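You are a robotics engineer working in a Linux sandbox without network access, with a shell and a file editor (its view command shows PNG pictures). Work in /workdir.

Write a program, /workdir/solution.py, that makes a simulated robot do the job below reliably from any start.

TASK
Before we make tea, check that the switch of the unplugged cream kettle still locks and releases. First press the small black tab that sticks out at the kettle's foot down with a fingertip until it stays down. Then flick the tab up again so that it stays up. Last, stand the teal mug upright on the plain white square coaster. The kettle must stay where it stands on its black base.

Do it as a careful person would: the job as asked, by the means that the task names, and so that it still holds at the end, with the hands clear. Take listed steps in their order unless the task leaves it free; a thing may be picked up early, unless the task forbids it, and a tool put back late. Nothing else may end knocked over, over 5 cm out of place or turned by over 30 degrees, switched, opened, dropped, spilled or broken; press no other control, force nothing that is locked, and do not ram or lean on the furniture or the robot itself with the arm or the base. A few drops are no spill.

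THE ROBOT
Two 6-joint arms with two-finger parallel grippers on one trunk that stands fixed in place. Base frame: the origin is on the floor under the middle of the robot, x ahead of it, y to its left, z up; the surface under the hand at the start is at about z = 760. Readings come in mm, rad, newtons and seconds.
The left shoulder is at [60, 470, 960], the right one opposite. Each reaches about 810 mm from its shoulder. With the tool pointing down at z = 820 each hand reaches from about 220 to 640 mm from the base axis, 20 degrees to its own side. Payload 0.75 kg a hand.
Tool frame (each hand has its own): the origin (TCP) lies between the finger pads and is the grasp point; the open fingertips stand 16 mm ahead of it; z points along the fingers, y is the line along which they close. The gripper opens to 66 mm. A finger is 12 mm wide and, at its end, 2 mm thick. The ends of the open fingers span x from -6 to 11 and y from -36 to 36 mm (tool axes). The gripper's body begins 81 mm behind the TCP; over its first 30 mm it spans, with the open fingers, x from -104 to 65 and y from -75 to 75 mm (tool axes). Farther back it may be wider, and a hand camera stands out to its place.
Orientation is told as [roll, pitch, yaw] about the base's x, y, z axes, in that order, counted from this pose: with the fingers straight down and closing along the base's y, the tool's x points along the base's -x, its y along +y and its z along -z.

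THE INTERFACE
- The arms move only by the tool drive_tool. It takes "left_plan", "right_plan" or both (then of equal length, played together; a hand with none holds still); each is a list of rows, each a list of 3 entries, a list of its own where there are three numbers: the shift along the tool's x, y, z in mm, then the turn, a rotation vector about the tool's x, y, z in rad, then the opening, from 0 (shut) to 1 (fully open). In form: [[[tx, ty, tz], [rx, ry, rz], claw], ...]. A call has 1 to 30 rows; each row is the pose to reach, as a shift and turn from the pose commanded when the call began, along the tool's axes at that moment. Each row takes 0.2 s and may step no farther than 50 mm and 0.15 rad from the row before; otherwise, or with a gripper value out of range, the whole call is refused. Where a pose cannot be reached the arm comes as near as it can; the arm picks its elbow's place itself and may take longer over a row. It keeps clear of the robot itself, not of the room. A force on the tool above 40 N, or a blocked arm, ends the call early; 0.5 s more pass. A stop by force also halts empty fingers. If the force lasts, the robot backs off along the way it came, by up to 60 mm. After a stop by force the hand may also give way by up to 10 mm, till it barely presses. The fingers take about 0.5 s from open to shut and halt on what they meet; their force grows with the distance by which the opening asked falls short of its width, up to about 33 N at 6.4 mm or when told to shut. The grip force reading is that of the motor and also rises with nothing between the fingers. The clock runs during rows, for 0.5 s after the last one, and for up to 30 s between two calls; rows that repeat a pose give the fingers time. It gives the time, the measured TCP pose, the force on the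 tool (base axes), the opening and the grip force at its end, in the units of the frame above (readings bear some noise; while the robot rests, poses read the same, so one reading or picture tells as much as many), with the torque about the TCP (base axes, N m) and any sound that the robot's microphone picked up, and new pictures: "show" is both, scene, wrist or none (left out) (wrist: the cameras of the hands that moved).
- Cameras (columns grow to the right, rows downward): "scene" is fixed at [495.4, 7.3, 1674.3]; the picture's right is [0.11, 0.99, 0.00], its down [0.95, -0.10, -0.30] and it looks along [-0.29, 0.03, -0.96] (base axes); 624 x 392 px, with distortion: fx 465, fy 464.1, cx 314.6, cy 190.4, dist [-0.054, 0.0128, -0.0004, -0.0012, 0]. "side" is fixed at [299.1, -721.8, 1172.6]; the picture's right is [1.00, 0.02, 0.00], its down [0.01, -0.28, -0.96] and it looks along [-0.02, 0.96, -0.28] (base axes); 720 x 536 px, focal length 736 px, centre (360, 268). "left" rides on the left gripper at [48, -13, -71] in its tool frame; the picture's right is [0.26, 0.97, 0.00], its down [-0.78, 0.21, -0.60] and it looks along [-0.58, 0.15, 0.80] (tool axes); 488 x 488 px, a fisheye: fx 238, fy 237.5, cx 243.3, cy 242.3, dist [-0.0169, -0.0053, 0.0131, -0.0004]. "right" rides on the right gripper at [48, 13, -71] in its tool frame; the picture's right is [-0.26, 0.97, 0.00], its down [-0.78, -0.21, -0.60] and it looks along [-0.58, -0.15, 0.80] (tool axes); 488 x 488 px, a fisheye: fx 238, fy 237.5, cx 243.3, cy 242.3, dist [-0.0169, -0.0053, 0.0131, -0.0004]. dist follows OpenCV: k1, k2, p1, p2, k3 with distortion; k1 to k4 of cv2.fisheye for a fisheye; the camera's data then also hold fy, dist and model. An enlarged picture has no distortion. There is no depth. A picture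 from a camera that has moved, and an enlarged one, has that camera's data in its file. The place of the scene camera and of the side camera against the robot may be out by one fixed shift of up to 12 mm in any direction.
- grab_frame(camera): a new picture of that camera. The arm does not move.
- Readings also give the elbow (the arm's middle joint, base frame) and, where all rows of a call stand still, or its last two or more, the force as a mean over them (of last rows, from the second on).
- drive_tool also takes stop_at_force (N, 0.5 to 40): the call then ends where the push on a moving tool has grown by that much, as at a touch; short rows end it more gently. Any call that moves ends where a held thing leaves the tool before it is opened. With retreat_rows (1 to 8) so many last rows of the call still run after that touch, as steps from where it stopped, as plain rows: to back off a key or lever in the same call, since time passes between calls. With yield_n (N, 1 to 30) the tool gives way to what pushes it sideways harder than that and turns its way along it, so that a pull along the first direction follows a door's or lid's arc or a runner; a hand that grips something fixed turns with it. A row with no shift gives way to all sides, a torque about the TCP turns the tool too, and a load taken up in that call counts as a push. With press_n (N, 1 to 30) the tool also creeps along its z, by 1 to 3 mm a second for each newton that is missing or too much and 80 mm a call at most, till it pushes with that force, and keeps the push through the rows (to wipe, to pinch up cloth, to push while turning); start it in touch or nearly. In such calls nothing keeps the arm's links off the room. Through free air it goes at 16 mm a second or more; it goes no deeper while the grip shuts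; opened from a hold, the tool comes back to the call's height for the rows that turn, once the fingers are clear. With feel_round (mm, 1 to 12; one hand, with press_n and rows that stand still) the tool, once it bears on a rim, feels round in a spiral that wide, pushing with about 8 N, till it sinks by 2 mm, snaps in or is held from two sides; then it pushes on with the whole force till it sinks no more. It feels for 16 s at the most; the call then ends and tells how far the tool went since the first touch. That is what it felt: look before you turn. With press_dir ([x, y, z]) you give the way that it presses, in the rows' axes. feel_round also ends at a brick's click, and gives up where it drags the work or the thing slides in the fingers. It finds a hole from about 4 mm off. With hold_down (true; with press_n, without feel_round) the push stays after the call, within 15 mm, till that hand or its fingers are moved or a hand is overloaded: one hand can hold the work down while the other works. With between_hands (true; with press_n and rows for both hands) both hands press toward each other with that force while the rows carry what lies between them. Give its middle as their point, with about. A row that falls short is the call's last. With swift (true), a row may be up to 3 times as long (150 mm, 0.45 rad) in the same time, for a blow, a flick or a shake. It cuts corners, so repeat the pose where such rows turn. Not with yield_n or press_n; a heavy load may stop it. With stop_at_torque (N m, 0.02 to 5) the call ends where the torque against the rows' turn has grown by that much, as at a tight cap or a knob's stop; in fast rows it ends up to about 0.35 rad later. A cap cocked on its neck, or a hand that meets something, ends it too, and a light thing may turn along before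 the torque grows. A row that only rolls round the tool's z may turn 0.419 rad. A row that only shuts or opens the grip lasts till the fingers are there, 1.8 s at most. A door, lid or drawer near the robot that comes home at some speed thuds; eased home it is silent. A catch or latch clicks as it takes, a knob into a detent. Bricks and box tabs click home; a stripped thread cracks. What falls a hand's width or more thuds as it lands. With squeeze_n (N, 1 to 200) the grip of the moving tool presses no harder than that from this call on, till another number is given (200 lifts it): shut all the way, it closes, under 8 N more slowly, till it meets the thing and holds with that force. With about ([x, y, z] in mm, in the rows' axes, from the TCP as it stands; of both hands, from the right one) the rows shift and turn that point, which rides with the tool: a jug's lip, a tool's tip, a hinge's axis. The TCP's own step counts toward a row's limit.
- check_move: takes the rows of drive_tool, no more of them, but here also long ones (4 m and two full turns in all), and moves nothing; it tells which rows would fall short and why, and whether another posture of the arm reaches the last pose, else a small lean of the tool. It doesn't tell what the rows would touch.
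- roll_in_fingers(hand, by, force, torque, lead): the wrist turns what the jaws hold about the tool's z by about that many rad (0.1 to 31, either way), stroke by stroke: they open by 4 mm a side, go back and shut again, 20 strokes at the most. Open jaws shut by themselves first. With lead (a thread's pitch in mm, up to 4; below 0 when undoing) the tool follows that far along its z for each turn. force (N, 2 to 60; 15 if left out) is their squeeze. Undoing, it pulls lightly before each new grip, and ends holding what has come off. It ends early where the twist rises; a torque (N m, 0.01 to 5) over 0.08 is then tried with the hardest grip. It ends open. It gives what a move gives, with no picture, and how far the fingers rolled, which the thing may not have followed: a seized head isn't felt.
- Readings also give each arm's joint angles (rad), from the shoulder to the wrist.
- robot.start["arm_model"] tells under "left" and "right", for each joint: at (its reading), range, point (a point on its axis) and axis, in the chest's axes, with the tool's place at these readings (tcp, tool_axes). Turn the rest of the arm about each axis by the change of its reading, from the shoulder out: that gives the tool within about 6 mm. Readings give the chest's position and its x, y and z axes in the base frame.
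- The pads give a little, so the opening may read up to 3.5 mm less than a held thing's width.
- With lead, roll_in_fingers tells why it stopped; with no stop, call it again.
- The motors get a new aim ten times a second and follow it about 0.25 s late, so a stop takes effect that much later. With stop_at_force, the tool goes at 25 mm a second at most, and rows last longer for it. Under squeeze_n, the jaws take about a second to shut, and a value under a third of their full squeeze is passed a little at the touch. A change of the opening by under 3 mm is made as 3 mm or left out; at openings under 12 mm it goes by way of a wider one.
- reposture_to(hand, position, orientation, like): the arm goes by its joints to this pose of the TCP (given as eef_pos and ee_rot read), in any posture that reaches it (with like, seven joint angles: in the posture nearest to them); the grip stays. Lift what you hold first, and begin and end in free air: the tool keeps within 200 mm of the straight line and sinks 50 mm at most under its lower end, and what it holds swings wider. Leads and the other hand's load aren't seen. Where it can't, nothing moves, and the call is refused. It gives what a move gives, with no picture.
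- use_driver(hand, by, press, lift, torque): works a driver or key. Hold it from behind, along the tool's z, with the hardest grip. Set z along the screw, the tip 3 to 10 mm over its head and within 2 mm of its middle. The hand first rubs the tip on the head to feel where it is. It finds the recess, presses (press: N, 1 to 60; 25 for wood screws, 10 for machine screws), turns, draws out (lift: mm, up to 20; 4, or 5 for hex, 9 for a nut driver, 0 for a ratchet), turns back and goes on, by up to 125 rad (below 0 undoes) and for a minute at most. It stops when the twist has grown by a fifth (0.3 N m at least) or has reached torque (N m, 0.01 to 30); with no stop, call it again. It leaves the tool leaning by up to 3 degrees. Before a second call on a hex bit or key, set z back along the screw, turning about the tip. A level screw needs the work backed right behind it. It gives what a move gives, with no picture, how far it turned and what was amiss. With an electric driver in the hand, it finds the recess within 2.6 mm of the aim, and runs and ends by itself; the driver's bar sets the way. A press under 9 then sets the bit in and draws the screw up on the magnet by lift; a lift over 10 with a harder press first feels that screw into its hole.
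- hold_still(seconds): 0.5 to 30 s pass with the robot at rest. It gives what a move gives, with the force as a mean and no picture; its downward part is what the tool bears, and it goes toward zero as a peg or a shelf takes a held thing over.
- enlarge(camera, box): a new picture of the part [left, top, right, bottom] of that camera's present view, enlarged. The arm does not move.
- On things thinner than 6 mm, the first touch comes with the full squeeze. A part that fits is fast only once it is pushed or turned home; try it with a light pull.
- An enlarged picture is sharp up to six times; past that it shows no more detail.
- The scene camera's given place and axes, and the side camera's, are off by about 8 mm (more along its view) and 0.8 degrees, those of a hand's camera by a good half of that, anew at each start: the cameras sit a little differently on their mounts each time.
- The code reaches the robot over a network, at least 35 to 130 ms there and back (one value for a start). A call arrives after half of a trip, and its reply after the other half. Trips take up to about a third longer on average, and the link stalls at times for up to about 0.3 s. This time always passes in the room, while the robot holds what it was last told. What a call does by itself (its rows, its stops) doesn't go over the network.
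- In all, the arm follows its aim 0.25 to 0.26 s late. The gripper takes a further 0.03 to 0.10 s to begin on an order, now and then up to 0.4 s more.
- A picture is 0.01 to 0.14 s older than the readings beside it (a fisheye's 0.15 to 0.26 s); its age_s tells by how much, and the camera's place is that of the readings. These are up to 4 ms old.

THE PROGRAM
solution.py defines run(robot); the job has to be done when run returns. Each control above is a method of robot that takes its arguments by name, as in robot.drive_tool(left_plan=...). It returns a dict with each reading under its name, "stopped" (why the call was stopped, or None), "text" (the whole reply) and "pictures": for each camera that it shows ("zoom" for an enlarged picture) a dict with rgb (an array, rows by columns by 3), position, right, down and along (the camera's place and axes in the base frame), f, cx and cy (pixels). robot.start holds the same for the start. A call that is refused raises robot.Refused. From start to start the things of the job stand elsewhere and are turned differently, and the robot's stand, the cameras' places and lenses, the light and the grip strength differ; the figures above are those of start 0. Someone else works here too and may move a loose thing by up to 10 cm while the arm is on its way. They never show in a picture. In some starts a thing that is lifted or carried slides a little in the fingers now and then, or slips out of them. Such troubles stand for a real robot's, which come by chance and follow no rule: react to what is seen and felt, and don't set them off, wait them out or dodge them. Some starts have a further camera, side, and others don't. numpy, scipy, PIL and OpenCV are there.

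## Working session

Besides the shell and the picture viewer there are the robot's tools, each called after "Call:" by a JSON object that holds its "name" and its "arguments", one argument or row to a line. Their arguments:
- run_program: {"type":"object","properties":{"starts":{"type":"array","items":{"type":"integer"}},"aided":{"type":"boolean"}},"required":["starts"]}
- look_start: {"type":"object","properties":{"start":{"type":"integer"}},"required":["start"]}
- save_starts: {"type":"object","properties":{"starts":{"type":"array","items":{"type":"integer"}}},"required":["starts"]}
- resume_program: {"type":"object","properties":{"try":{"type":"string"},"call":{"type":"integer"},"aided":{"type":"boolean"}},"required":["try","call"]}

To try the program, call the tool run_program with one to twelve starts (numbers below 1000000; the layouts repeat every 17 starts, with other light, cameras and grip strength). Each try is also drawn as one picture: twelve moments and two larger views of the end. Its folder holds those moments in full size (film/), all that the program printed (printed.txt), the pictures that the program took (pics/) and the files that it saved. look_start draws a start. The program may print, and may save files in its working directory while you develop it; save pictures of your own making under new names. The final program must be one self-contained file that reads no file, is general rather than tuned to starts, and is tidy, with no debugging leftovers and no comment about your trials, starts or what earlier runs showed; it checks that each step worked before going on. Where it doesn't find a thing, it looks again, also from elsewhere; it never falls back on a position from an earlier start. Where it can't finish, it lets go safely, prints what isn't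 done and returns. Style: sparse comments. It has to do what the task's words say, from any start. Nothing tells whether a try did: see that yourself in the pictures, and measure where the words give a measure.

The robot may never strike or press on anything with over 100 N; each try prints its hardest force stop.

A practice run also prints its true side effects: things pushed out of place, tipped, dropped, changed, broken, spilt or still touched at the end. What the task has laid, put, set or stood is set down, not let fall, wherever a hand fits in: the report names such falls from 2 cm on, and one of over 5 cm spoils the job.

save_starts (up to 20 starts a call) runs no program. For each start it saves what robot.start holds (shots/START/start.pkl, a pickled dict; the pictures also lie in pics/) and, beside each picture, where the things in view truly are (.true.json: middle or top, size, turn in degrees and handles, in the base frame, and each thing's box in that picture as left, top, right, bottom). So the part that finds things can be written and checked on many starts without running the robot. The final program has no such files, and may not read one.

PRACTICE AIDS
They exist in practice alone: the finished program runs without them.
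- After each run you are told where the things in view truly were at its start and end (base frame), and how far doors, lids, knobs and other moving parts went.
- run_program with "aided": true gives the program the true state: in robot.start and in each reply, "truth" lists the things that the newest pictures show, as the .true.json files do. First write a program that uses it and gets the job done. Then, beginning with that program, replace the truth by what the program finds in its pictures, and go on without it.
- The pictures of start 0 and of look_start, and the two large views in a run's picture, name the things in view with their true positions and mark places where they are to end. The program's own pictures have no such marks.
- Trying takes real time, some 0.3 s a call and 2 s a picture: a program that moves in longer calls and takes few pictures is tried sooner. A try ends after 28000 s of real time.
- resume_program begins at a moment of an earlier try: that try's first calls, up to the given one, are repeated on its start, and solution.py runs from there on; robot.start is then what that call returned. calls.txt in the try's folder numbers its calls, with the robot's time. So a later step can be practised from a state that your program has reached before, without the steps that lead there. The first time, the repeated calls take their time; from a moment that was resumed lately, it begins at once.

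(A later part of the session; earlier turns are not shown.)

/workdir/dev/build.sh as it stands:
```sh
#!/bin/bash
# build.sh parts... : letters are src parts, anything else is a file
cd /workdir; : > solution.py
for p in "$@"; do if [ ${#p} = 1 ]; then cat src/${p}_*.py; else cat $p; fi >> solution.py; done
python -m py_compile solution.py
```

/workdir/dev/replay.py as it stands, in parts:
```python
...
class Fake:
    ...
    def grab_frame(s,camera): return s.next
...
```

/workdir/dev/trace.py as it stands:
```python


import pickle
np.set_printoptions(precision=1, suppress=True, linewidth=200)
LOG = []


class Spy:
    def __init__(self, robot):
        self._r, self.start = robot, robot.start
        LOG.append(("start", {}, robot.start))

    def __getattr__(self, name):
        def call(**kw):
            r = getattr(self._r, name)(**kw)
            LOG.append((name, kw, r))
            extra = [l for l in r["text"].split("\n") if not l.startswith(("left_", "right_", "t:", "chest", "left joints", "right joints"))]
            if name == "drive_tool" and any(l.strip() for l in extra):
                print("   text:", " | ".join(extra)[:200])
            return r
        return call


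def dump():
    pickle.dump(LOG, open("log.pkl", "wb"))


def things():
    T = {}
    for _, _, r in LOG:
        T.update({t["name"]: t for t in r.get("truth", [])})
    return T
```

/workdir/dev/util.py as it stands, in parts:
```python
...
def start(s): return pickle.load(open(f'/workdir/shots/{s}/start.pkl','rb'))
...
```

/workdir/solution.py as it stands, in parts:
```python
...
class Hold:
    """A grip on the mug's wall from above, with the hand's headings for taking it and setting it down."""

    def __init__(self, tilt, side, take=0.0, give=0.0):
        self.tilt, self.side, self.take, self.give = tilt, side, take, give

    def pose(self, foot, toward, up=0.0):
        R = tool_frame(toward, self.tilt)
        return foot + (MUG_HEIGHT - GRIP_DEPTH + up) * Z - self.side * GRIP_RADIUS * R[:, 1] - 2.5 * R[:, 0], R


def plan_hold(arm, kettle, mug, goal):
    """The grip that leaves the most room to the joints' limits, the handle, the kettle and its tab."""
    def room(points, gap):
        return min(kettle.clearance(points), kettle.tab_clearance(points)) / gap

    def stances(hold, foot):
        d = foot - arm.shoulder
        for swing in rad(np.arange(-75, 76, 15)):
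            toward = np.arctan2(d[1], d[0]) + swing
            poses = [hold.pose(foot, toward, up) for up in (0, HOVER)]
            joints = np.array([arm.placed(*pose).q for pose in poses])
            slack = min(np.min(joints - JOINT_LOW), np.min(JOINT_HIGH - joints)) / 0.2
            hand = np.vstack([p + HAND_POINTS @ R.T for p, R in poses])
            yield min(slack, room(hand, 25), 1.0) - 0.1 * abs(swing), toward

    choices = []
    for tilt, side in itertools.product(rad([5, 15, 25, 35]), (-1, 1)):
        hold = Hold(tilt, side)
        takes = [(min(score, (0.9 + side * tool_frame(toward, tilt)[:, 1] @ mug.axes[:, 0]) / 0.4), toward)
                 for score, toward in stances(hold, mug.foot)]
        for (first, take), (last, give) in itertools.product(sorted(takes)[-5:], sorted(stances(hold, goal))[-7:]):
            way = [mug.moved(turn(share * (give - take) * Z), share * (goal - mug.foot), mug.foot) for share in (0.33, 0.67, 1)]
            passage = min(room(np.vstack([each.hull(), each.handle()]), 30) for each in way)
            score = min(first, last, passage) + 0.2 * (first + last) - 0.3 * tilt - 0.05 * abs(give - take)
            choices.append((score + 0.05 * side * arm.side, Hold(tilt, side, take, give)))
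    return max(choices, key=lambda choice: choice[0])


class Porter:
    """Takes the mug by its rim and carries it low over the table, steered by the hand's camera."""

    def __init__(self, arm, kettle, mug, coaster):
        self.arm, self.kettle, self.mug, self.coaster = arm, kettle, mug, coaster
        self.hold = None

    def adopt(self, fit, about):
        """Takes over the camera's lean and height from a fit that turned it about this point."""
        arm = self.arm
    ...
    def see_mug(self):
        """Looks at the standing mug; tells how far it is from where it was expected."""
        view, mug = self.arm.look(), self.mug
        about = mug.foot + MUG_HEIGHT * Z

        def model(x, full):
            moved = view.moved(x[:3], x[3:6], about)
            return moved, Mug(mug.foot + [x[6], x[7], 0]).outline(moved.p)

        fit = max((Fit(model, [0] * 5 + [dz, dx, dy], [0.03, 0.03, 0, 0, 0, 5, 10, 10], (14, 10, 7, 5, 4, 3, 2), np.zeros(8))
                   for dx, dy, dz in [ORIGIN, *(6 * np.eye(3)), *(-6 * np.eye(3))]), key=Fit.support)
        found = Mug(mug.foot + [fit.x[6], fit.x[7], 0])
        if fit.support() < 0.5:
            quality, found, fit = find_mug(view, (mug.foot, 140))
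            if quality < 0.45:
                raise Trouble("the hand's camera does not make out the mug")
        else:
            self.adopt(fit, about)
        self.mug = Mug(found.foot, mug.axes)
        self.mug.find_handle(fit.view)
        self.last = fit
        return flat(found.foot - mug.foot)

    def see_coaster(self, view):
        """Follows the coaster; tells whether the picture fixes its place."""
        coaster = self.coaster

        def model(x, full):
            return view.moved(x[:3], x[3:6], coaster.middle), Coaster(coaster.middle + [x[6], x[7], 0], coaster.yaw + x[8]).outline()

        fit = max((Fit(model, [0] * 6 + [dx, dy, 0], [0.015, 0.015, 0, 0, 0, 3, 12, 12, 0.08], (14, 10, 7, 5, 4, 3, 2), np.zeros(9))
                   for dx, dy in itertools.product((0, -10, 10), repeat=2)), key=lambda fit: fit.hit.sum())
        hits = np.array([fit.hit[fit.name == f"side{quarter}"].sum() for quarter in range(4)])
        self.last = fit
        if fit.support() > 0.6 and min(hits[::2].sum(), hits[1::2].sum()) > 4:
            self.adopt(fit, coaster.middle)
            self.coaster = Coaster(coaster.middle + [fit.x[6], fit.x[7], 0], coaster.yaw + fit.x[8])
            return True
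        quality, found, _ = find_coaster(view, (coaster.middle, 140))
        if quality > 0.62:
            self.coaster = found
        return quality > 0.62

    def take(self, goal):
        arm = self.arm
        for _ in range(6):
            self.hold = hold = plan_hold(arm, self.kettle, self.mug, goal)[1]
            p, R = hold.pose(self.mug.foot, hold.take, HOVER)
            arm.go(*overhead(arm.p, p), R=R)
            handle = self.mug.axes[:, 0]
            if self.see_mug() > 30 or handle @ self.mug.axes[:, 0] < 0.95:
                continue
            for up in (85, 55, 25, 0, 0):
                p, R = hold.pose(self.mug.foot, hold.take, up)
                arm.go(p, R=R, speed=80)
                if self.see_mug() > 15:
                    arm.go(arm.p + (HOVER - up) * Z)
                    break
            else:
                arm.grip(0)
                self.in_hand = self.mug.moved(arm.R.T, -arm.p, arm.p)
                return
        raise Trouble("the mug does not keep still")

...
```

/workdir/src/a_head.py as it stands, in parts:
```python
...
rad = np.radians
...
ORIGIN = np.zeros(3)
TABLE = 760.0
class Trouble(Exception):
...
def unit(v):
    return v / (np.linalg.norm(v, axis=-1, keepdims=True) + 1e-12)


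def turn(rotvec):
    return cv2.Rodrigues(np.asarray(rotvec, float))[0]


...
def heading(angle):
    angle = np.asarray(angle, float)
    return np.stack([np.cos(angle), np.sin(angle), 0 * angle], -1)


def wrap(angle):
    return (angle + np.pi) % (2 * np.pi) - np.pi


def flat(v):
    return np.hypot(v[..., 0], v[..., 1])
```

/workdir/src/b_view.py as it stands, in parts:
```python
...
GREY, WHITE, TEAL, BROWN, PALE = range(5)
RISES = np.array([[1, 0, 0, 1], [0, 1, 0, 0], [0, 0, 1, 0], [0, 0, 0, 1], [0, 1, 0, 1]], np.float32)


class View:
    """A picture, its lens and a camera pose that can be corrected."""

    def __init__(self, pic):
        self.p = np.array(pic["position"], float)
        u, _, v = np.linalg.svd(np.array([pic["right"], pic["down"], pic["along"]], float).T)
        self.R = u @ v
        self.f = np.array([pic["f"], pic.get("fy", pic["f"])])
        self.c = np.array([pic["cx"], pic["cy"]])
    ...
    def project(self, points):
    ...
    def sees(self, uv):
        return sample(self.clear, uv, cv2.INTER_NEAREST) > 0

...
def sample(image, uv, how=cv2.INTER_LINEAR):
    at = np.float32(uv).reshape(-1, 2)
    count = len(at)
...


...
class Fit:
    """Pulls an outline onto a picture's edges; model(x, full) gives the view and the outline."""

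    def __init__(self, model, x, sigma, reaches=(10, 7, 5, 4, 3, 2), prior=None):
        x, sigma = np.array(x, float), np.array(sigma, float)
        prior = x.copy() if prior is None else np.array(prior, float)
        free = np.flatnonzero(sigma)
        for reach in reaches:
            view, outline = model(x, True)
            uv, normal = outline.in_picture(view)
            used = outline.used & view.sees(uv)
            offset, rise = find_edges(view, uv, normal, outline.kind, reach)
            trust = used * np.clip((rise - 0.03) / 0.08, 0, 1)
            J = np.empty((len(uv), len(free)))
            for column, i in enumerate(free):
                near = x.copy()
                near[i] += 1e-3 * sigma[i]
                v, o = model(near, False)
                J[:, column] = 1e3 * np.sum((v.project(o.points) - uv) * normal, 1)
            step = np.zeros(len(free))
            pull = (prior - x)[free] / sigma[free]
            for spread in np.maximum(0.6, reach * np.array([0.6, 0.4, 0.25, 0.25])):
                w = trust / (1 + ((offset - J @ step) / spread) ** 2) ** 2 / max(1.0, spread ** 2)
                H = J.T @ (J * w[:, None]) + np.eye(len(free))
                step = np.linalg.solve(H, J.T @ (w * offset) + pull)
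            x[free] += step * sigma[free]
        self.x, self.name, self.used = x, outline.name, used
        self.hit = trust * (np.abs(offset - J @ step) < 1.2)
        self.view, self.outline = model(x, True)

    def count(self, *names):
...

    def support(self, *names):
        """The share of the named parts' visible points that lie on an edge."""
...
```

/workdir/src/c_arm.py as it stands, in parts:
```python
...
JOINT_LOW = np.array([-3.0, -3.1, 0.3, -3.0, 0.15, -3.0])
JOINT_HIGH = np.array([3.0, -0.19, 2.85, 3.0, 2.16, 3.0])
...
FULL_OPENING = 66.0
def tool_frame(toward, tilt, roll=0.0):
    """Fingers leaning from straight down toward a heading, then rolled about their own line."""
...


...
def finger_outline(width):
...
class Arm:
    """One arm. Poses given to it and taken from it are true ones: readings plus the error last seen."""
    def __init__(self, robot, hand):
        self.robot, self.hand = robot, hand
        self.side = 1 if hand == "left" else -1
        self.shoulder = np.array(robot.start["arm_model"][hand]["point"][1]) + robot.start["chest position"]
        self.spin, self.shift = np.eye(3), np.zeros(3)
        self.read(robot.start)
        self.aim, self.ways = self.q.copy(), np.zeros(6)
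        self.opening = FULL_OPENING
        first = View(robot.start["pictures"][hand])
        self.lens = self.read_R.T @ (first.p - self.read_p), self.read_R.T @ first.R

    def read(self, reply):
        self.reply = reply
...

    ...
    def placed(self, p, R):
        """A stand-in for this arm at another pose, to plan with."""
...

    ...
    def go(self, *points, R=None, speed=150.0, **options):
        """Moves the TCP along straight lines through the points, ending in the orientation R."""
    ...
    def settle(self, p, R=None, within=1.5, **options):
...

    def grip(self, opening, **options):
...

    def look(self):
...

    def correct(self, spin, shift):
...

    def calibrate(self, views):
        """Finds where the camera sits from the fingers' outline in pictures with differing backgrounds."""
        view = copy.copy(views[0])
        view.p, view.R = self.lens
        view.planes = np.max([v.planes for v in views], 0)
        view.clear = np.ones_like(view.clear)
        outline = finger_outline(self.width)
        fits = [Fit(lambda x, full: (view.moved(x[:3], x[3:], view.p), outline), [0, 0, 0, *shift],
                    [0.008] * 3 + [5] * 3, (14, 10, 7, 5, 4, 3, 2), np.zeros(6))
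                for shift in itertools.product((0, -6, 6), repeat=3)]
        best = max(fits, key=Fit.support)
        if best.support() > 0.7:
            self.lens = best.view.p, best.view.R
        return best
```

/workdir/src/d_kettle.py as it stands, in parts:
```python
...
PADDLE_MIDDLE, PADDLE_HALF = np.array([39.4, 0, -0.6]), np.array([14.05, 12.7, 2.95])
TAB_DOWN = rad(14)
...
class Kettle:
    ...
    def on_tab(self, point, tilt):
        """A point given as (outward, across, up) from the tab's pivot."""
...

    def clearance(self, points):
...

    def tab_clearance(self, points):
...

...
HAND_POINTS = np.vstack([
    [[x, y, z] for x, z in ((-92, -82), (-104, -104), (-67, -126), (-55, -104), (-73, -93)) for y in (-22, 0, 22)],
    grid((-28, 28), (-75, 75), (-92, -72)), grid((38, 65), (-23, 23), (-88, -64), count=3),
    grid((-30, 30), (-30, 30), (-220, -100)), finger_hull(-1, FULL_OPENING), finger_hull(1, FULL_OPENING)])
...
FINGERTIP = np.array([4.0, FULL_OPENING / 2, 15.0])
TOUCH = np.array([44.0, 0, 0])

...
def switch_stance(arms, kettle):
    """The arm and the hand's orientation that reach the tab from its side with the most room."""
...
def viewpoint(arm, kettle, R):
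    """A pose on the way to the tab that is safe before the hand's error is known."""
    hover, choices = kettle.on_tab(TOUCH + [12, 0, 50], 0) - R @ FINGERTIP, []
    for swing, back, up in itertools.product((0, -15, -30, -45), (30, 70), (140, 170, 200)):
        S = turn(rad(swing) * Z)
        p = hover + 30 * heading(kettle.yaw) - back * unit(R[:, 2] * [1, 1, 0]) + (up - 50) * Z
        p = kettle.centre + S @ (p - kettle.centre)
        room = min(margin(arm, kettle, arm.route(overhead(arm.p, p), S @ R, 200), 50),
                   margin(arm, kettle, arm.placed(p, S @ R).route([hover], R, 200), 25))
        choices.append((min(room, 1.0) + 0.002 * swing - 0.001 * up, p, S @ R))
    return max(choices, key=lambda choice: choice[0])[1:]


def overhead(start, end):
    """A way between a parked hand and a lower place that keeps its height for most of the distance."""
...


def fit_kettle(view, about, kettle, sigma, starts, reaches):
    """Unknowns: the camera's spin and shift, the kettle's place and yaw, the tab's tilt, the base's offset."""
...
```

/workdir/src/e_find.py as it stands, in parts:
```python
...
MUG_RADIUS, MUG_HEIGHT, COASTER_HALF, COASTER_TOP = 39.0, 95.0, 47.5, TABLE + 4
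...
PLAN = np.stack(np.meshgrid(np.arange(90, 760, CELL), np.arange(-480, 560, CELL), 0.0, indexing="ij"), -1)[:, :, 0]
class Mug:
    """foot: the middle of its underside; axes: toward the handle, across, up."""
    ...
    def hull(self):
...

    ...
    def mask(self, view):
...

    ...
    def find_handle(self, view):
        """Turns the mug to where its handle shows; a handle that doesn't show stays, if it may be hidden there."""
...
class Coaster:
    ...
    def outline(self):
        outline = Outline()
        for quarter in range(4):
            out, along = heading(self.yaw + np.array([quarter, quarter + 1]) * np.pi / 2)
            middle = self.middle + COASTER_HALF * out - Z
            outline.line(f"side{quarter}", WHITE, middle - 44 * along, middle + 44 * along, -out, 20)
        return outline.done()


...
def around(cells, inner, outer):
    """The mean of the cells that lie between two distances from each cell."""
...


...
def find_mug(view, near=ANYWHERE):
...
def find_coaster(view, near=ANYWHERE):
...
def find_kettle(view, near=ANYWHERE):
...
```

View /workdir/pics/a.png

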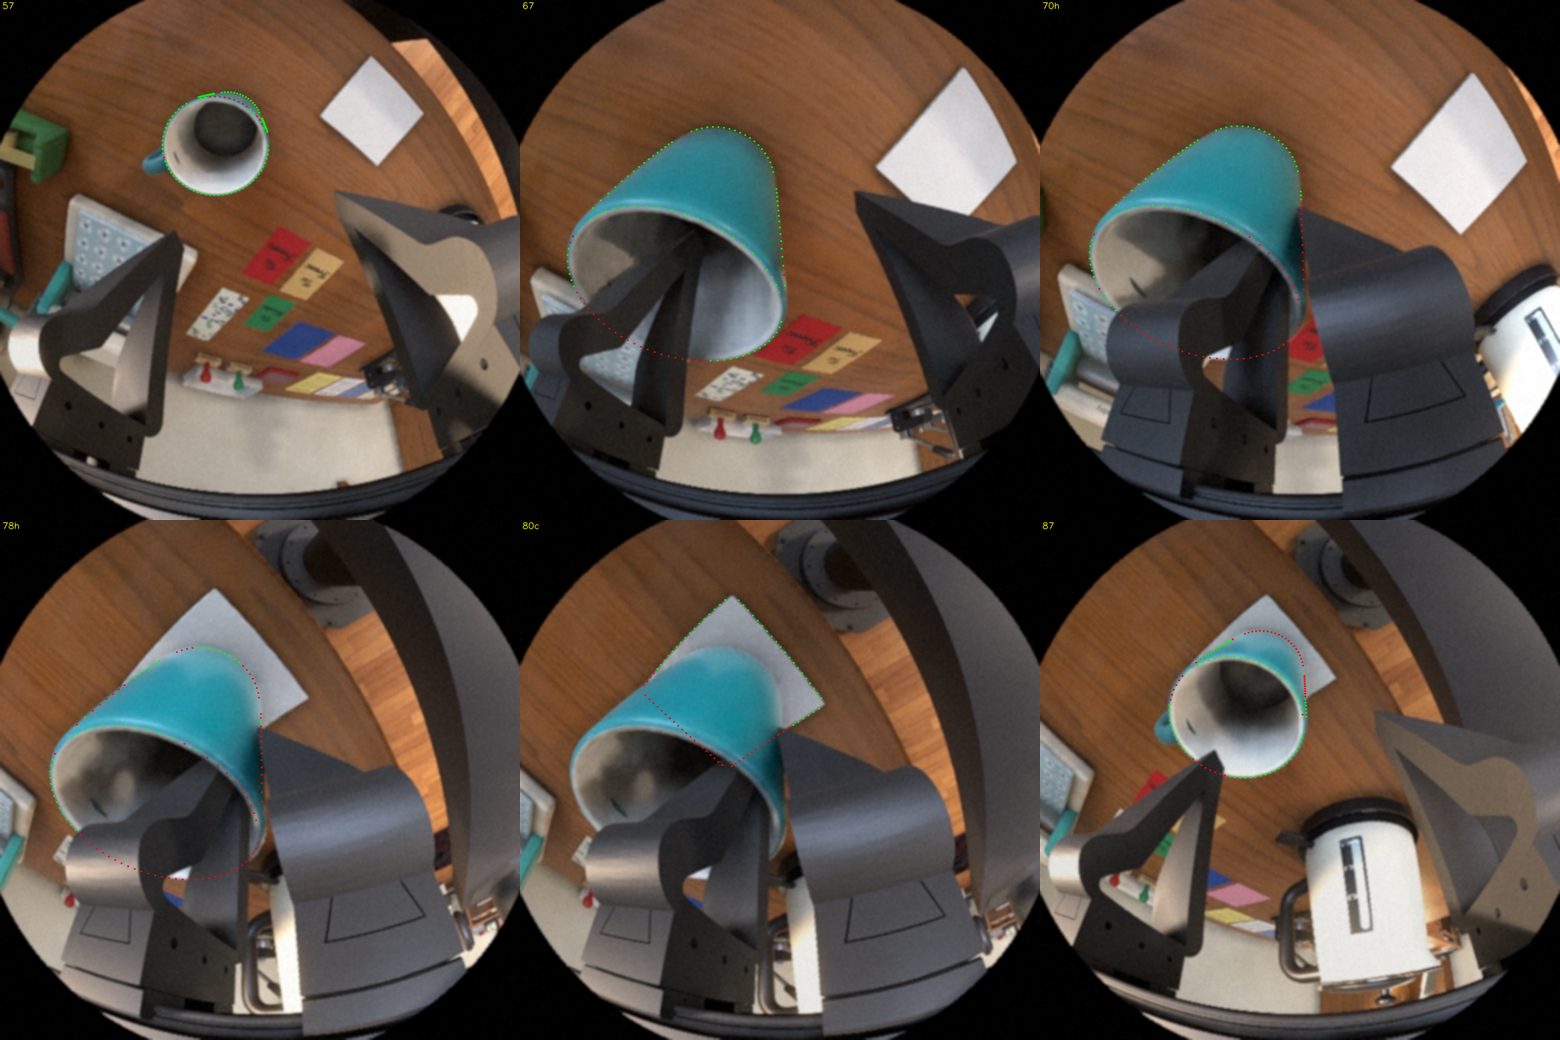

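```bash
cd /workdir; cat > src/f_switch.py <<'E'
# ---------------------------------------------------------------- the switch

class Switch:
    """Works the tab with one fingertip. Places are (outward, across, up) from the tab's pivot."""

    def __init__(self, arm, kettle, R):
        self.arm, self.kettle, self.R = arm, kettle, R
        self.ahead = unit(R[:, 2] * [1, 1, 0]) @ turn(kettle.yaw * Z)

    @property
    def tip(self):
        return (self.arm.p + self.arm.R @ FINGERTIP - self.kettle.on_tab(ORIGIN, 0)) @ turn(self.kettle.yaw * Z)

    @property
    def is_down(self):
        return self.kettle.tilt > 0.75 * TAB_DOWN

    @property
    def is_up(self):
        return self.kettle.tilt < 0.25 * TAB_DOWN

    def tcp(self, tip):
        return self.kettle.on_tab(tip, 0) - self.R @ FINGERTIP

    def under(self, depth):
        """A place below the pressed tab, this far past its near corner."""
        return np.array([51.3, -PADDLE_HALF[1], -26.5]) + depth * self.ahead - 3 * np.cross(self.ahead, Z)

    def room_needed(self):
        tips = ABOVE_TAB, self.under(10), self.under(-16), self.under(-16) + 40 * Z
        return np.vstack([self.tcp(tip) + HAND_POINTS @ self.R.T for tip in tips])

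    def match(self, view, kettle, wide):
        if wide:
            starts = [np.r_[view.R[:, :2] @ aside, np.zeros(9)] for aside in itertools.product((0, -0.05, 0.05), repeat=2)]
            sigma, reaches = [0.05] * 3 + [6] * 3 + [8, 8, 0.04, 0.01, 0.5, 0.5], WIDE
        else:
            starts = [np.eye(12)[9] * (tilt - kettle.tilt) for tilt in (0, TAB_DOWN / 2, TAB_DOWN)]
            sigma, reaches = [0.015] * 3 + [3] * 3 + [1, 1, 0.01, 0.3, 1, 1], (8, 5, 4, 3, 2)
        self.fit, kettle = fit_kettle(view, self.arm.p, kettle, sigma, starts, reaches)
        if self.fit.support() < 0.62:
            return False
        self.arm.correct(self.fit.x[:3], self.fit.x[3:6])
        self.kettle = kettle
        return True

    def see(self, first=False):
        view = self.arm.look()
        if not first and self.match(view, self.kettle, False) or self.match(view, self.kettle, True):
            return
        found = find_kettle(view, (self.kettle.centre, 100))[1]
        if not (found and self.match(view, found, True)):
            raise Trouble("the hand's camera does not make out the kettle")

    def move(self, tip, speed=50.0):
        self.arm.go(self.tcp(tip), R=self.R, speed=speed)
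        self.see()

    def reach(self, tip, within):
        for _ in range(5):
            self.move(tip)
            if np.linalg.norm(self.tip - tip) < within:
                return
        if np.linalg.norm(self.tip - tip) > within + 2.5:
            raise Trouble("the fingertip does not settle at the tab")

    def press(self):
        self.reach(TOUCH + 25 * Z, 6)
        self.reach(TOUCH + 13 * Z, 3)
        for _ in range(12):
            if self.is_down or self.tip[2] < -5:
                break
            self.move(TOUCH + (self.tip[2] - 3.2) * Z)
        self.reach(TOUCH + 18 * Z, 5)
        return self.is_down

    def flick(self, depth):
        """Slides the fingertip under the tab's corner and lifts until the tab springs up."""
        under, beside, clear = self.under(depth), self.under(-13), self.under(-16) * [1, 1, 0]
        self.reach(clear + 16 * Z, 6)
        self.reach(beside + 14 * Z, 4)
        self.reach(beside, 2.5)
        self.reach(under, 3.5)
        for _ in range(12):
            if self.is_up or self.tip[2] > -11.5:
                break
            self.move(under * [1, 1, 0] + (self.tip[2] + 2.8) * Z)
        self.reach(clear + (self.tip[2] - 2) * Z, 6)
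        self.reach(clear + 25 * Z, 8)
        return self.is_up

    def withdraw(self):
        tip = self.tip
        if tip[2] < 10:
            tip = tip - 25 * self.ahead
            self.arm.go(self.tcp(tip), speed=50)
            self.arm.go(self.tcp(tip * [1, 1, 0] + 25 * Z), speed=50)
        if tip[2] < 40:
            self.arm.go(self.tcp(ABOVE_TAB), R=self.R, speed=80)


E
cat > src/g_mug.py <<'E'
# ---------------------------------------------------------------- moving the mug

GRIP_RADIUS, GRIP_DEPTH, HOVER, LIFT, LEG = 36.8, 20.0, 130.0, 19.0, 42.0


class Slipped(Trouble):
    pass


class Hold:
    """A grip on the mug's wall from above, with the hand's headings for taking it and setting it down."""

    def __init__(self, tilt, side, take=0.0, give=0.0):
        self.tilt, self.side, self.take, self.give = tilt, side, take, give

    def pose(self, foot, toward, up=0.0):
        R = tool_frame(toward, self.tilt)
        return foot + (MUG_HEIGHT - GRIP_DEPTH + up) * Z - self.side * GRIP_RADIUS * R[:, 1] - 2.5 * R[:, 0], R


def plan_hold(arm, kettle, mug, goal):
    """The grip that leaves the most room to the joints' limits, the handle, the kettle and its tab."""
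    def room(points, gap):
        return min(kettle.clearance(points), kettle.tab_clearance(points)) / gap

    def stances(hold, foot):
        d = foot - arm.shoulder
        for swing in rad(np.arange(-75, 76, 15)):
            toward = np.arctan2(d[1], d[0]) + swing
            poses = [hold.pose(foot, toward, up) for up in (0, HOVER)]
            joints = np.array([arm.placed(*pose).q for pose in poses])
            slack = min(np.min(joints - JOINT_LOW), np.min(JOINT_HIGH - joints)) / 0.2
            hand = np.vstack([p + HAND_POINTS @ R.T for p, R in poses])
            yield min(slack, room(hand, 25), 1.0) - 0.1 * abs(swing), toward

    choices = []
    for tilt, side in itertools.product(rad([5, 15, 25, 35]), (-1, 1)):
        hold = Hold(tilt, side)
        takes = [(min(score, (0.9 + side * tool_frame(toward, tilt)[:, 1] @ mug.axes[:, 0]) / 0.4), toward)
                 for score, toward in stances(hold, mug.foot)]
        for (first, take), (last, give) in itertools.product(sorted(takes)[-5:], sorted(stances(hold, goal))[-7:]):
            way = [mug.moved(turn(share * (give - take) * Z), share * (goal - mug.foot), mug.foot) for share in (0.33, 0.67, 1)]
            least = min(first, last, *(room(np.vstack([each.hull(), each.handle()]), 30) for each in way))
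            score = least + 0.2 * (first + last) - 0.3 * tilt - 0.05 * abs(give - take) + 0.05 * side * arm.side
            choices.append((score, least, Hold(tilt, side, take, give)))
    _, least, hold = max(choices, key=lambda choice: choice[0])
    if least < 0:
        raise Trouble("there is no room to take the mug to its place")
    return hold


def bare_spot(view, kettle, mug, coaster, room_needed):
    """The nearest place on the bare table where the mug is out of the way."""
    uv = view.project(PLAN + TABLE * Z)
    colours = sample(view.rgb, uv)
    tint = colours / (colours.sum(-1, keepdims=True) + 20)
    bare = view.sees(uv) & (np.linalg.norm(tint - np.median(tint[flat(PLAN - mug.foot) < 160], 0), axis=-1) < 0.06)
    cost = flat(PLAN - mug.foot) + 1500 * (1 - around(bare, 0, 65))
    cost[(flat(PLAN - coaster.middle) < 135) | (PLAN[..., 0] < min(kettle.centre[0], mug.foot[0]) - 10)] = np.inf
    cost[flat(PLAN - kettle.centre) < 250] = np.inf
    places, cost = PLAN[::4, ::4].reshape(-1, 3) + TABLE * Z, cost[::4, ::4].ravel()
    for i in np.argsort(cost):
        if cost[i] < 600 and Mug(places[i]).clearance(room_needed) > 50:
            return places[i]
    raise Trouble("the mug is in the way of the tab, and there is no bare place for it")


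class Porter:
    """Takes the mug by its rim and carries it low over the table, steered by the hand's camera."""

    def __init__(self, arm, kettle, mug, coaster, spot=None):
        self.arm, self.kettle, self.mug, self.coaster, self.spot = arm, kettle, mug, coaster, spot
        self.hold = self.in_hand = self.origin = self.fit = None

    @property
    def goal(self):
        return self.coaster.middle if self.spot is None else self.spot

    def adopt(self, about):
        """Takes over the camera's lean and height from the last fit, which turned it about this point."""
        spin, shift, p = self.fit.x[:3], self.fit.x[3:6], self.arm.p
        self.arm.correct(spin, about + turn(spin) @ (p - about) + shift - p)

    def see_mug(self):
        """Looks at the standing mug; gives how far it is from where it was expected, and the picture without it."""
        view, mug = self.arm.look(), self.mug
        about = mug.foot + MUG_HEIGHT * Z

        def model(x, full):
            moved = view.moved(x[:3], x[3:6], about)
            return moved, Mug(mug.foot + [x[6], x[7], 0]).outline(moved.p)

        self.fit = best_fit(model, [np.r_[np.zeros(5), start] for start in (ORIGIN, *6 * np.eye(3), *-6 * np.eye(3))],
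                            [0.03, 0.03, 0, 0, 0, 5, 10, 10])
        if self.fit.support() > 0.5:
            self.adopt(about)
            foot, view = mug.foot + [*self.fit.x[6:], 0], self.fit.view
        else:
            quality, found, self.fit = find_mug(view, (mug.foot, 140))
            if quality < 0.45:
                raise Trouble("the hand's camera does not make out the mug")
            foot = found.foot
        self.mug = Mug(foot, mug.axes)
        self.mug.find_handle(self.fit.view)
        return flat(foot - mug.foot), self.mug.mask(view)

    def see_held(self):
        """Finds how the mug hangs in the hand; gives the picture without it."""
        arm, view = self.arm, self.arm.look()
        mug = self.in_hand.moved(arm.R, arm.p, ORIGIN)

        def changed(x):
            return mug.moved(turn(mug.axes @ x[:3]), x[3:], arm.p)

        def model(x, full):
            return view, changed(x).outline(view.p)

        tilts = (0, 0), (0.12, 0), (-0.12, 0), (0, 0.12), (0, -0.12)
        same = best_fit(model, [np.zeros(6)], [0.01, 0.01, 0, 0.7, 0.7, 0.7], (4, 3, 2, 2))
        free = best_fit(model, [[*tilt, 0, 0, 0, -drop] for drop in (0, 7, 15) for tilt in tilts], [0.1, 0.1, 0, 4, 4, 6])
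        self.fit = free if free.support() > same.support() + 0.08 else same
        if self.fit.support() < 0.4 or arm.width < 2:
            raise Slipped("the mug left the fingers")
        self.mug = changed(self.fit.x)
        self.in_hand = self.mug.moved(arm.R.T, -arm.p, arm.p)
        return self.mug.mask(view)

    def see_coaster(self, view):
        """Follows the coaster; tells whether the picture fixes its place."""
        coaster = self.coaster

        def changed(x):
            return Coaster(coaster.middle + [x[6], x[7], 0], coaster.yaw + x[8])

        def model(x, full):
            return view.moved(x[:3], x[3:6], coaster.middle), changed(x).outline()

        self.fit = fit = best_fit(model, [[0] * 6 + [*start, 0] for start in itertools.product((0, -10, 10), repeat=2)],
                                  [0.015, 0.015, 0, 0, 0, 3, 12, 12, 0.08])
        hits = np.array([fit.hit[fit.name == f"side{quarter}"].sum() for quarter in range(4)])
        if fit.support() > 0.6 and min(hits[::2].sum(), hits[1::2].sum()) > 4:
            self.adopt(coaster.middle)
            self.coaster = changed(fit.x)
            if self.in_hand:
                self.mug = self.in_hand.moved(self.arm.R, self.arm.p, ORIGIN)
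            return True
        quality, found, _ = find_coaster(view, (coaster.middle, 140))
        if quality > 0.62:
            self.coaster = found
        return False

    def take(self):
        arm = self.arm
        for _ in range(6):
            goal, handle = self.goal, self.mug.axes[:, 0]
            self.hold = hold = plan_hold(arm, self.kettle, self.mug, goal)
            p, R = hold.pose(self.mug.foot, hold.take, HOVER)
            arm.go(p, R=R)
            moved, view = self.see_mug()
            self.see_coaster(view)
            if max(moved, flat(self.goal - goal)) > 35 or handle @ self.mug.axes[:, 0] < 0.95:
                continue
            for up in (85, 50, 22, 0):
                p, R = hold.pose(self.mug.foot, hold.take, up)
                arm.go(p, R=R, speed=80)
                if self.see_mug()[0] > 15:
                    arm.go(arm.p + (HOVER - up) * Z)
                    break
            else:
                arm.settle(hold.pose(self.mug.foot, hold.take)[0], R, within=2.5)
                arm.grip(0)
                self.in_hand, self.origin = self.mug.moved(arm.R.T, -arm.p, arm.p), self.mug.foot
                return
        raise Trouble("the mug does not keep still")

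    def bring(self, foot, toward, speed=70.0):
        """Brings the mug's foot to this place, upright, with the hand at this heading."""
        arm, mug = self.arm, self.mug
        swing = wrap(toward - np.arctan2(-arm.R[0, 1], arm.R[1, 1]))
        S = turn(swing * Z) @ turn(np.cross(mug.axes[:, 2], Z))
        arm.go(foot + S @ (arm.p - mug.foot), R=S @ arm.R, speed=speed)
        self.mug = self.in_hand.moved(arm.R, arm.p, ORIGIN)

    def step_toward(self, goal):
        """One short leg; a mug that hangs low is only raised."""
        hold, foot = self.hold, self.mug.foot * [1, 1, 0]
        way = goal * [1, 1, 0] - foot
        if self.mug.foot[2] > TABLE + 12 + 36 * self.mug.lean:
            foot = foot + way * min(1, LEG / (flat(way) + 1e-6))
        gone, left = flat(foot - self.origin), flat(foot - self.goal)
        self.bring(foot + (TABLE + LIFT) * Z, hold.take + (hold.give - hold.take) * gone / max(gone + left, 30))

    def carry(self):
        """Carries the mug over its goal; back, if the coaster is not there. Tells whether it got there."""
        lost, tries = False, 0
        self.step_toward(self.mug.foot)
        for _ in range(30):
            view = self.see_held()
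            seen = self.spot is not None or self.see_coaster(view)
            depth = MUG_HEIGHT + (self.mug.foot - self.arm.p) @ self.mug.axes[:, 2]
            if (depth < 6 or self.mug.lean > 0.35) and flat(self.mug.foot - self.coaster.middle) > 110:
                return False
            lost &= not seen
            distance = flat((self.origin if lost else self.goal) - self.mug.foot)
            tries += distance < 8
            if distance < 1.5 + tries:
                if seen or lost:
                    return seen
                lost, tries = True, 0
            self.step_toward(self.origin if lost else self.goal)
        return False

    def set_down(self):
        """Lowers the mug until the hand sinks no further."""
        arm, place = self.arm, self.arm.p * [1, 1, 0]
        level = COASTER_TOP if flat(self.mug.foot - self.coaster.middle) < 95 else TABLE
        arm.go(arm.p - max(self.mug.foot[2] - level - 2, 0) * Z, speed=40)
        for _ in range(7):
            before = arm.p[2]
            arm.go(place + (before - 4) * Z, speed=30)
            if before - arm.p[2] < 1.8:
                break
        self.mug = self.in_hand.moved(arm.R, arm.p, ORIGIN)

    def let_go(self):
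        arm, mug = self.arm, self.mug
        self.in_hand = None
        arm.grip(FULL_OPENING)
        arm.go(arm.p + 75 * Z, speed=80)
        level = COASTER_TOP if flat(mug.foot - self.coaster.middle) < 60 else TABLE
        self.mug = Mug(mug.foot * [1, 1, 0] + level * Z, turn(np.arctan2(mug.axes[1, 0], mug.axes[0, 0]) * Z))

    def deliver(self):
        for _ in range(6):
            self.take()
            try:
                self.carry()
                self.set_down()
            except Slipped as trouble:
                print(trouble)
            except Trouble as trouble:
                print(trouble)
                if self.arm.width > 2:
                    self.set_down()
            finally:
                self.let_go()
            seen = self.see_coaster(self.see_mug()[1])
            if flat(self.mug.foot - self.goal) < (9 if self.spot is None else 20) and (seen or self.spot is not None):
                return
            if not seen and flat(self.mug.foot - self.origin) < 20:
                break
        raise Trouble("the mug did not get to its place")


E
cat > src/h_job.py <<'E'
# ---------------------------------------------------------------- the job

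PRESS, FLICK, PLACE = "press the tab down", "flick the tab up", "stand the mug on the coaster"
PARK, LOOKOUT = np.array([330.0, 450, 1100]), np.array([280.0, 240, 1100])


class Job:
    def __init__(self, robot):
        self.robot = robot
        self.arms = Arm(robot, "left"), Arm(robot, "right")
        self.kettle = self.mug = self.coaster = None
        self.to_do = [PRESS, FLICK, PLACE]

    @staticmethod
    def park(arm, toward=0.0):
        arm.spin, arm.shift = np.eye(3), np.zeros(3)
        arm.go(*overhead(arm.p, PARK * [1, arm.side, 1]), R=tool_frame(toward, 0), speed=200)

    def prepare(self):
        """Clears the fixed cameras' view and finds where the hands' cameras sit."""
        for arm in self.arms:
            views = [View(self.robot.start["pictures"][arm.hand])]
            arm.go((arm.p + 25 * unit(arm.shoulder - arm.p)) * [1, 1, 0] + (PARK[2] - 5) * Z)
            views.append(arm.look())
            for toward in (0, -0.6, 0.6, -1.2):
                self.park(arm, toward * arm.side)
                views.append(arm.look())
                if arm.calibrate(views) > 0.8:
                    break

    def fixed_view(self, camera):
        return View(self.robot.grab_frame(camera=camera)["pictures"][camera])

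    def views(self):
        for camera in ("scene", "side", "scene"):
            if camera in self.robot.start["pictures"]:
                yield self.fixed_view(camera)
        for arm in self.arms[::-1]:
            for place, toward in ((PARK, -1.1), (LOOKOUT, -0.8), (LOOKOUT, 0)):
                arm.go(place * [1, arm.side, 1], R=tool_frame(toward * arm.side, 0))
                yield arm.look()
            self.park(arm)

    def survey(self, *names):
        """Finds these things with the fixed cameras, failing that with the hands' cameras."""
        finders = {"kettle": (find_kettle, 0.55), "mug": (find_mug, 0.5), "coaster": (find_coaster, 0.62)}
        missing = list(names)
        for view in self.views():
            for name in list(missing):
                quality, thing, _ = finders[name][0](view)
                if quality > finders[name][1]:
                    setattr(self, name, thing)
                    missing.remove(name)
                    self.view = view
            if not missing:
                break
        for arm in self.arms:
            if flat(arm.p - PARK * [1, arm.side, 1]) > 40:
                self.park(arm)
        # A coaster that was seen before and now lies under the mug cannot be seen again.
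        if missing and not (missing == ["coaster"] and self.coaster and flat(self.coaster.middle - self.mug.foot) < 110):
            raise Trouble("not to be seen: " + ", ".join(missing))

    def move_mug(self, spot=None):
        arm = self.arms[int(self.mug.foot[1] < self.kettle.centre[1])]
        porter = Porter(arm, self.kettle, self.mug, self.coaster, spot)
        try:
            porter.deliver()
        finally:
            self.coaster = porter.coaster
            arm.go(arm.p + max(TABLE + 190 - arm.p[2], 1) * Z)
            self.park(arm)

    def work_switch(self):
        self.survey("kettle", "mug", "coaster")
        arm, R = switch_stance(self.arms, self.kettle)
        switch = Switch(arm, self.kettle, R)
        if self.mug.clearance(switch.room_needed()) < 18:
            self.move_mug(bare_spot(self.view, self.kettle, self.mug, self.coaster, switch.room_needed()))
            return
        p, facing = viewpoint(arm, self.kettle, R)
        arm.go(*overhead(arm.p, p), R=facing, speed=200)
        try:
            quality, mug, _ = find_mug(self.fixed_view("scene"))
            if quality > 0.5 and mug.clearance(switch.room_needed()) < 10:
                raise Trouble("the mug is in the way of the tab")
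            switch.see(first=True)
            switch.move(ABOVE_TAB, speed=120)
            if PRESS in self.to_do:
                if not any(switch.press() for _ in range(3)):
                    raise Trouble("the tab does not stay down")
                self.to_do.remove(PRESS)
            if not any(switch.flick(depth) for depth in (10, 13, 15)):
                raise Trouble("the tab does not stay up")
            self.to_do.remove(FLICK)
        finally:
            switch.withdraw()
            arm.go(p + switch.kettle.centre - self.kettle.centre, R=facing)
            self.park(arm)

    def place_mug(self):
        self.survey("mug", "coaster")
        self.move_mug()
        self.to_do.remove(PLACE)


def run(robot):
    job = Job(robot)
    for _ in range(9):
        try:
            if not job.ready:
                job.prepare()
            elif FLICK in job.to_do:
                job.work_switch()
            elif job.to_do:
                job.place_mug()
        except (Trouble, robot.Refused) as trouble:
            print(trouble)
    print("not done: " + "; ".join(job.to_do) if job.to_do else "done")
E
python - <<'E'
s=open('/workdir/src/h_job.py').read()
s=s.replace("        self.kettle = self.mug = self.coaster = None\n        self.to_do = [PRESS, FLICK, PLACE]\n","        self.kettle = self.mug = self.coaster = self.view = None\n        self.ready, self.to_do = False, [PRESS, FLICK, PLACE]\n")
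s=s.replace("                if arm.calibrate(views) > 0.8:\n                    break\n","                if arm.calibrate(views) > 0.8:\n                    break\n        self.ready = True\n")
open('/workdir/src/h_job.py','w').write(s)
s=open('/workdir/src/b_view.py').read()
s=s.replace("def __init__(self, model, x, sigma, reaches=(10, 7, 5, 4, 3, 2), prior=None):","def __init__(self, model, x, sigma, reaches, prior=None):")
s=s.replace("class View:","WIDE = 14, 10, 7, 5, 4, 3, 2\n\n\nclass View:").replace("np.float32)\n\n\nWIDE","np.float32)\nWIDE")
s+='''def best_fit(model, starts, sigma, reaches=WIDE):
    """The best of several fits from different starts, all held toward no change."""
    return max((Fit(model, start, sigma, reaches, np.zeros(len(sigma))) for start in starts), key=lambda fit: fit.hit.sum())


'''
open('/workdir/src/b_view.py','w').write(s)
s=open('/workdir/src/c_arm.py').read()
a=s.index("        view.p, view.R = self.lens\n")
s=s[:a]+'''        view.p, view.R = self.given_lens
        view.planes = np.max([v.planes for v in views], 0)
        view.clear = np.ones_like(view.clear)
        outline = finger_outline(self.width)
        fit = best_fit(lambda x, full: (view.moved(x[:3], x[3:], view.p), outline),
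                       [[0, 0, 0, *shift] for shift in itertools.product((0, -6, 6), repeat=3)], [0.008] * 3 + [5] * 3)
        if fit.support() > 0.55:
            self.lens = fit.view.p, fit.view.R
        return fit.support()


'''
s=s.replace("        self.lens = self.read_R.T @ (first.p","        self.lens = self.given_lens = self.read_R.T @ (first.p")
open('/workdir/src/c_arm.py','w').write(s)
s=open('/workdir/src/d_kettle.py').read()
s=s.replace("TOUCH = np.array([44.0, 0, 0])","TOUCH, ABOVE_TAB = np.array([44.0, 0, 0]), np.array([56.0, 0, 50])").replace("kettle.on_tab(TOUCH + [12, 0, 50], 0)","kettle.on_tab(ABOVE_TAB, 0)")
open('/workdir/src/d_kettle.py','w').write(s)
E
cat > dev/x7.py <<'E'


def wrap_method(cls, name, after):
    inner = getattr(cls, name)
    def outer(self, *a, **kw):
        r = 'EXC'
        try:
            r = inner(self, *a, **kw)
            return r
        finally:
            try:
                after(self, r)
            except Exception as e:
                note('log failed', name, repr(e))
    setattr(cls, name, outer)


NOTES, FITS = [], []
def note(*a):
    NOTES.append(' '.join(str(x) for x in (len(LOG) - 1,) + a))


def keep(tag, f):
    FITS.append((tag, f.view.p, f.view.R, f.outline.points, f.outline.used, f.hit, len(LOG) - 1))


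def log_switch(s, r):
    T, fit = things(), s.fit; keep('sw', fit)
    true = ('true %.1f' % T['kettle switch']['now'], T['kettle']['centre'][:2], T['kettle']['yaw']) if T else ()
    note('tip', s.tip, 'tilt %.1f' % np.degrees(s.kettle.tilt), 'sup %.2f %.2f n%d' % (fit.support(), fit.support('tab'), fit.count('tab')), *true, r or '')


def log_mug(tag):
    def f(s, r):
        T = things(); keep(tag, s.fit); true = ()
        if T:
            m = T['mug']; M = np.array(m['centre']) - 19 * heading(rad(m['yaw']))
            true = '| true', M[:2], m['foot_top_z'][0], m['tilt'], T['blank coaster']['centre'][:2]
        note(tag, 'sup %.2f n%d' % (s.fit.support(), s.fit.count()), 'foot', s.mug.foot, 'lean %.1f' % np.degrees(s.mug.lean), 'C', s.coaster.middle[:2], *true, 'w', s.arm.width,
             'depth %.0f' % (MUG_HEIGHT + (s.mug.foot - s.arm.p) @ s.mug.axes[:, 2]), r if isinstance(r, (bool, str)) else '')
    return f


wrap_method(Switch, 'see', log_switch)
wrap_method(Porter, 'see_mug', log_mug('mug'))
wrap_method(Porter, 'see_held', log_mug('held'))
wrap_method(Porter, 'see_coaster', log_mug('coas'))
wrap_method(Porter, 'take', lambda s, r: note('hold', np.degrees([s.hold.tilt, s.hold.take, s.hold.give]), s.hold.side, 'spot', s.spot))
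wrap_method(Porter, 'set_down', lambda s, r: note('set down', s.mug.foot))
wrap_method(Arm, 'calibrate', lambda s, r: note('cal', s.hand, r))
wrap_method(Job, 'survey', lambda s, r: note('survey', s.kettle.centre, np.degrees(s.kettle.yaw).round(), s.mug.foot, s.coaster.middle))
plain_run, plain_print = run, print


def print(*a):
    note('PRINT', *a)
    if 'text:' not in str(a[0]) or 'click' not in str(a):
        plain_print(len(LOG) - 1, *a)


def run(robot):
    spy = Spy(robot)
    spy.Refused = robot.Refused
    try:
        plain_run(spy)
    finally:
        dump(); pickle.dump(FITS, open('fits.pkl', 'wb')); open('notes.txt', 'w').write('\n'.join(NOTES) + '\n')
E
dev/build.sh a b c d e f g h dev/trace.py dev/x7.py
```

```text
(no output)
```

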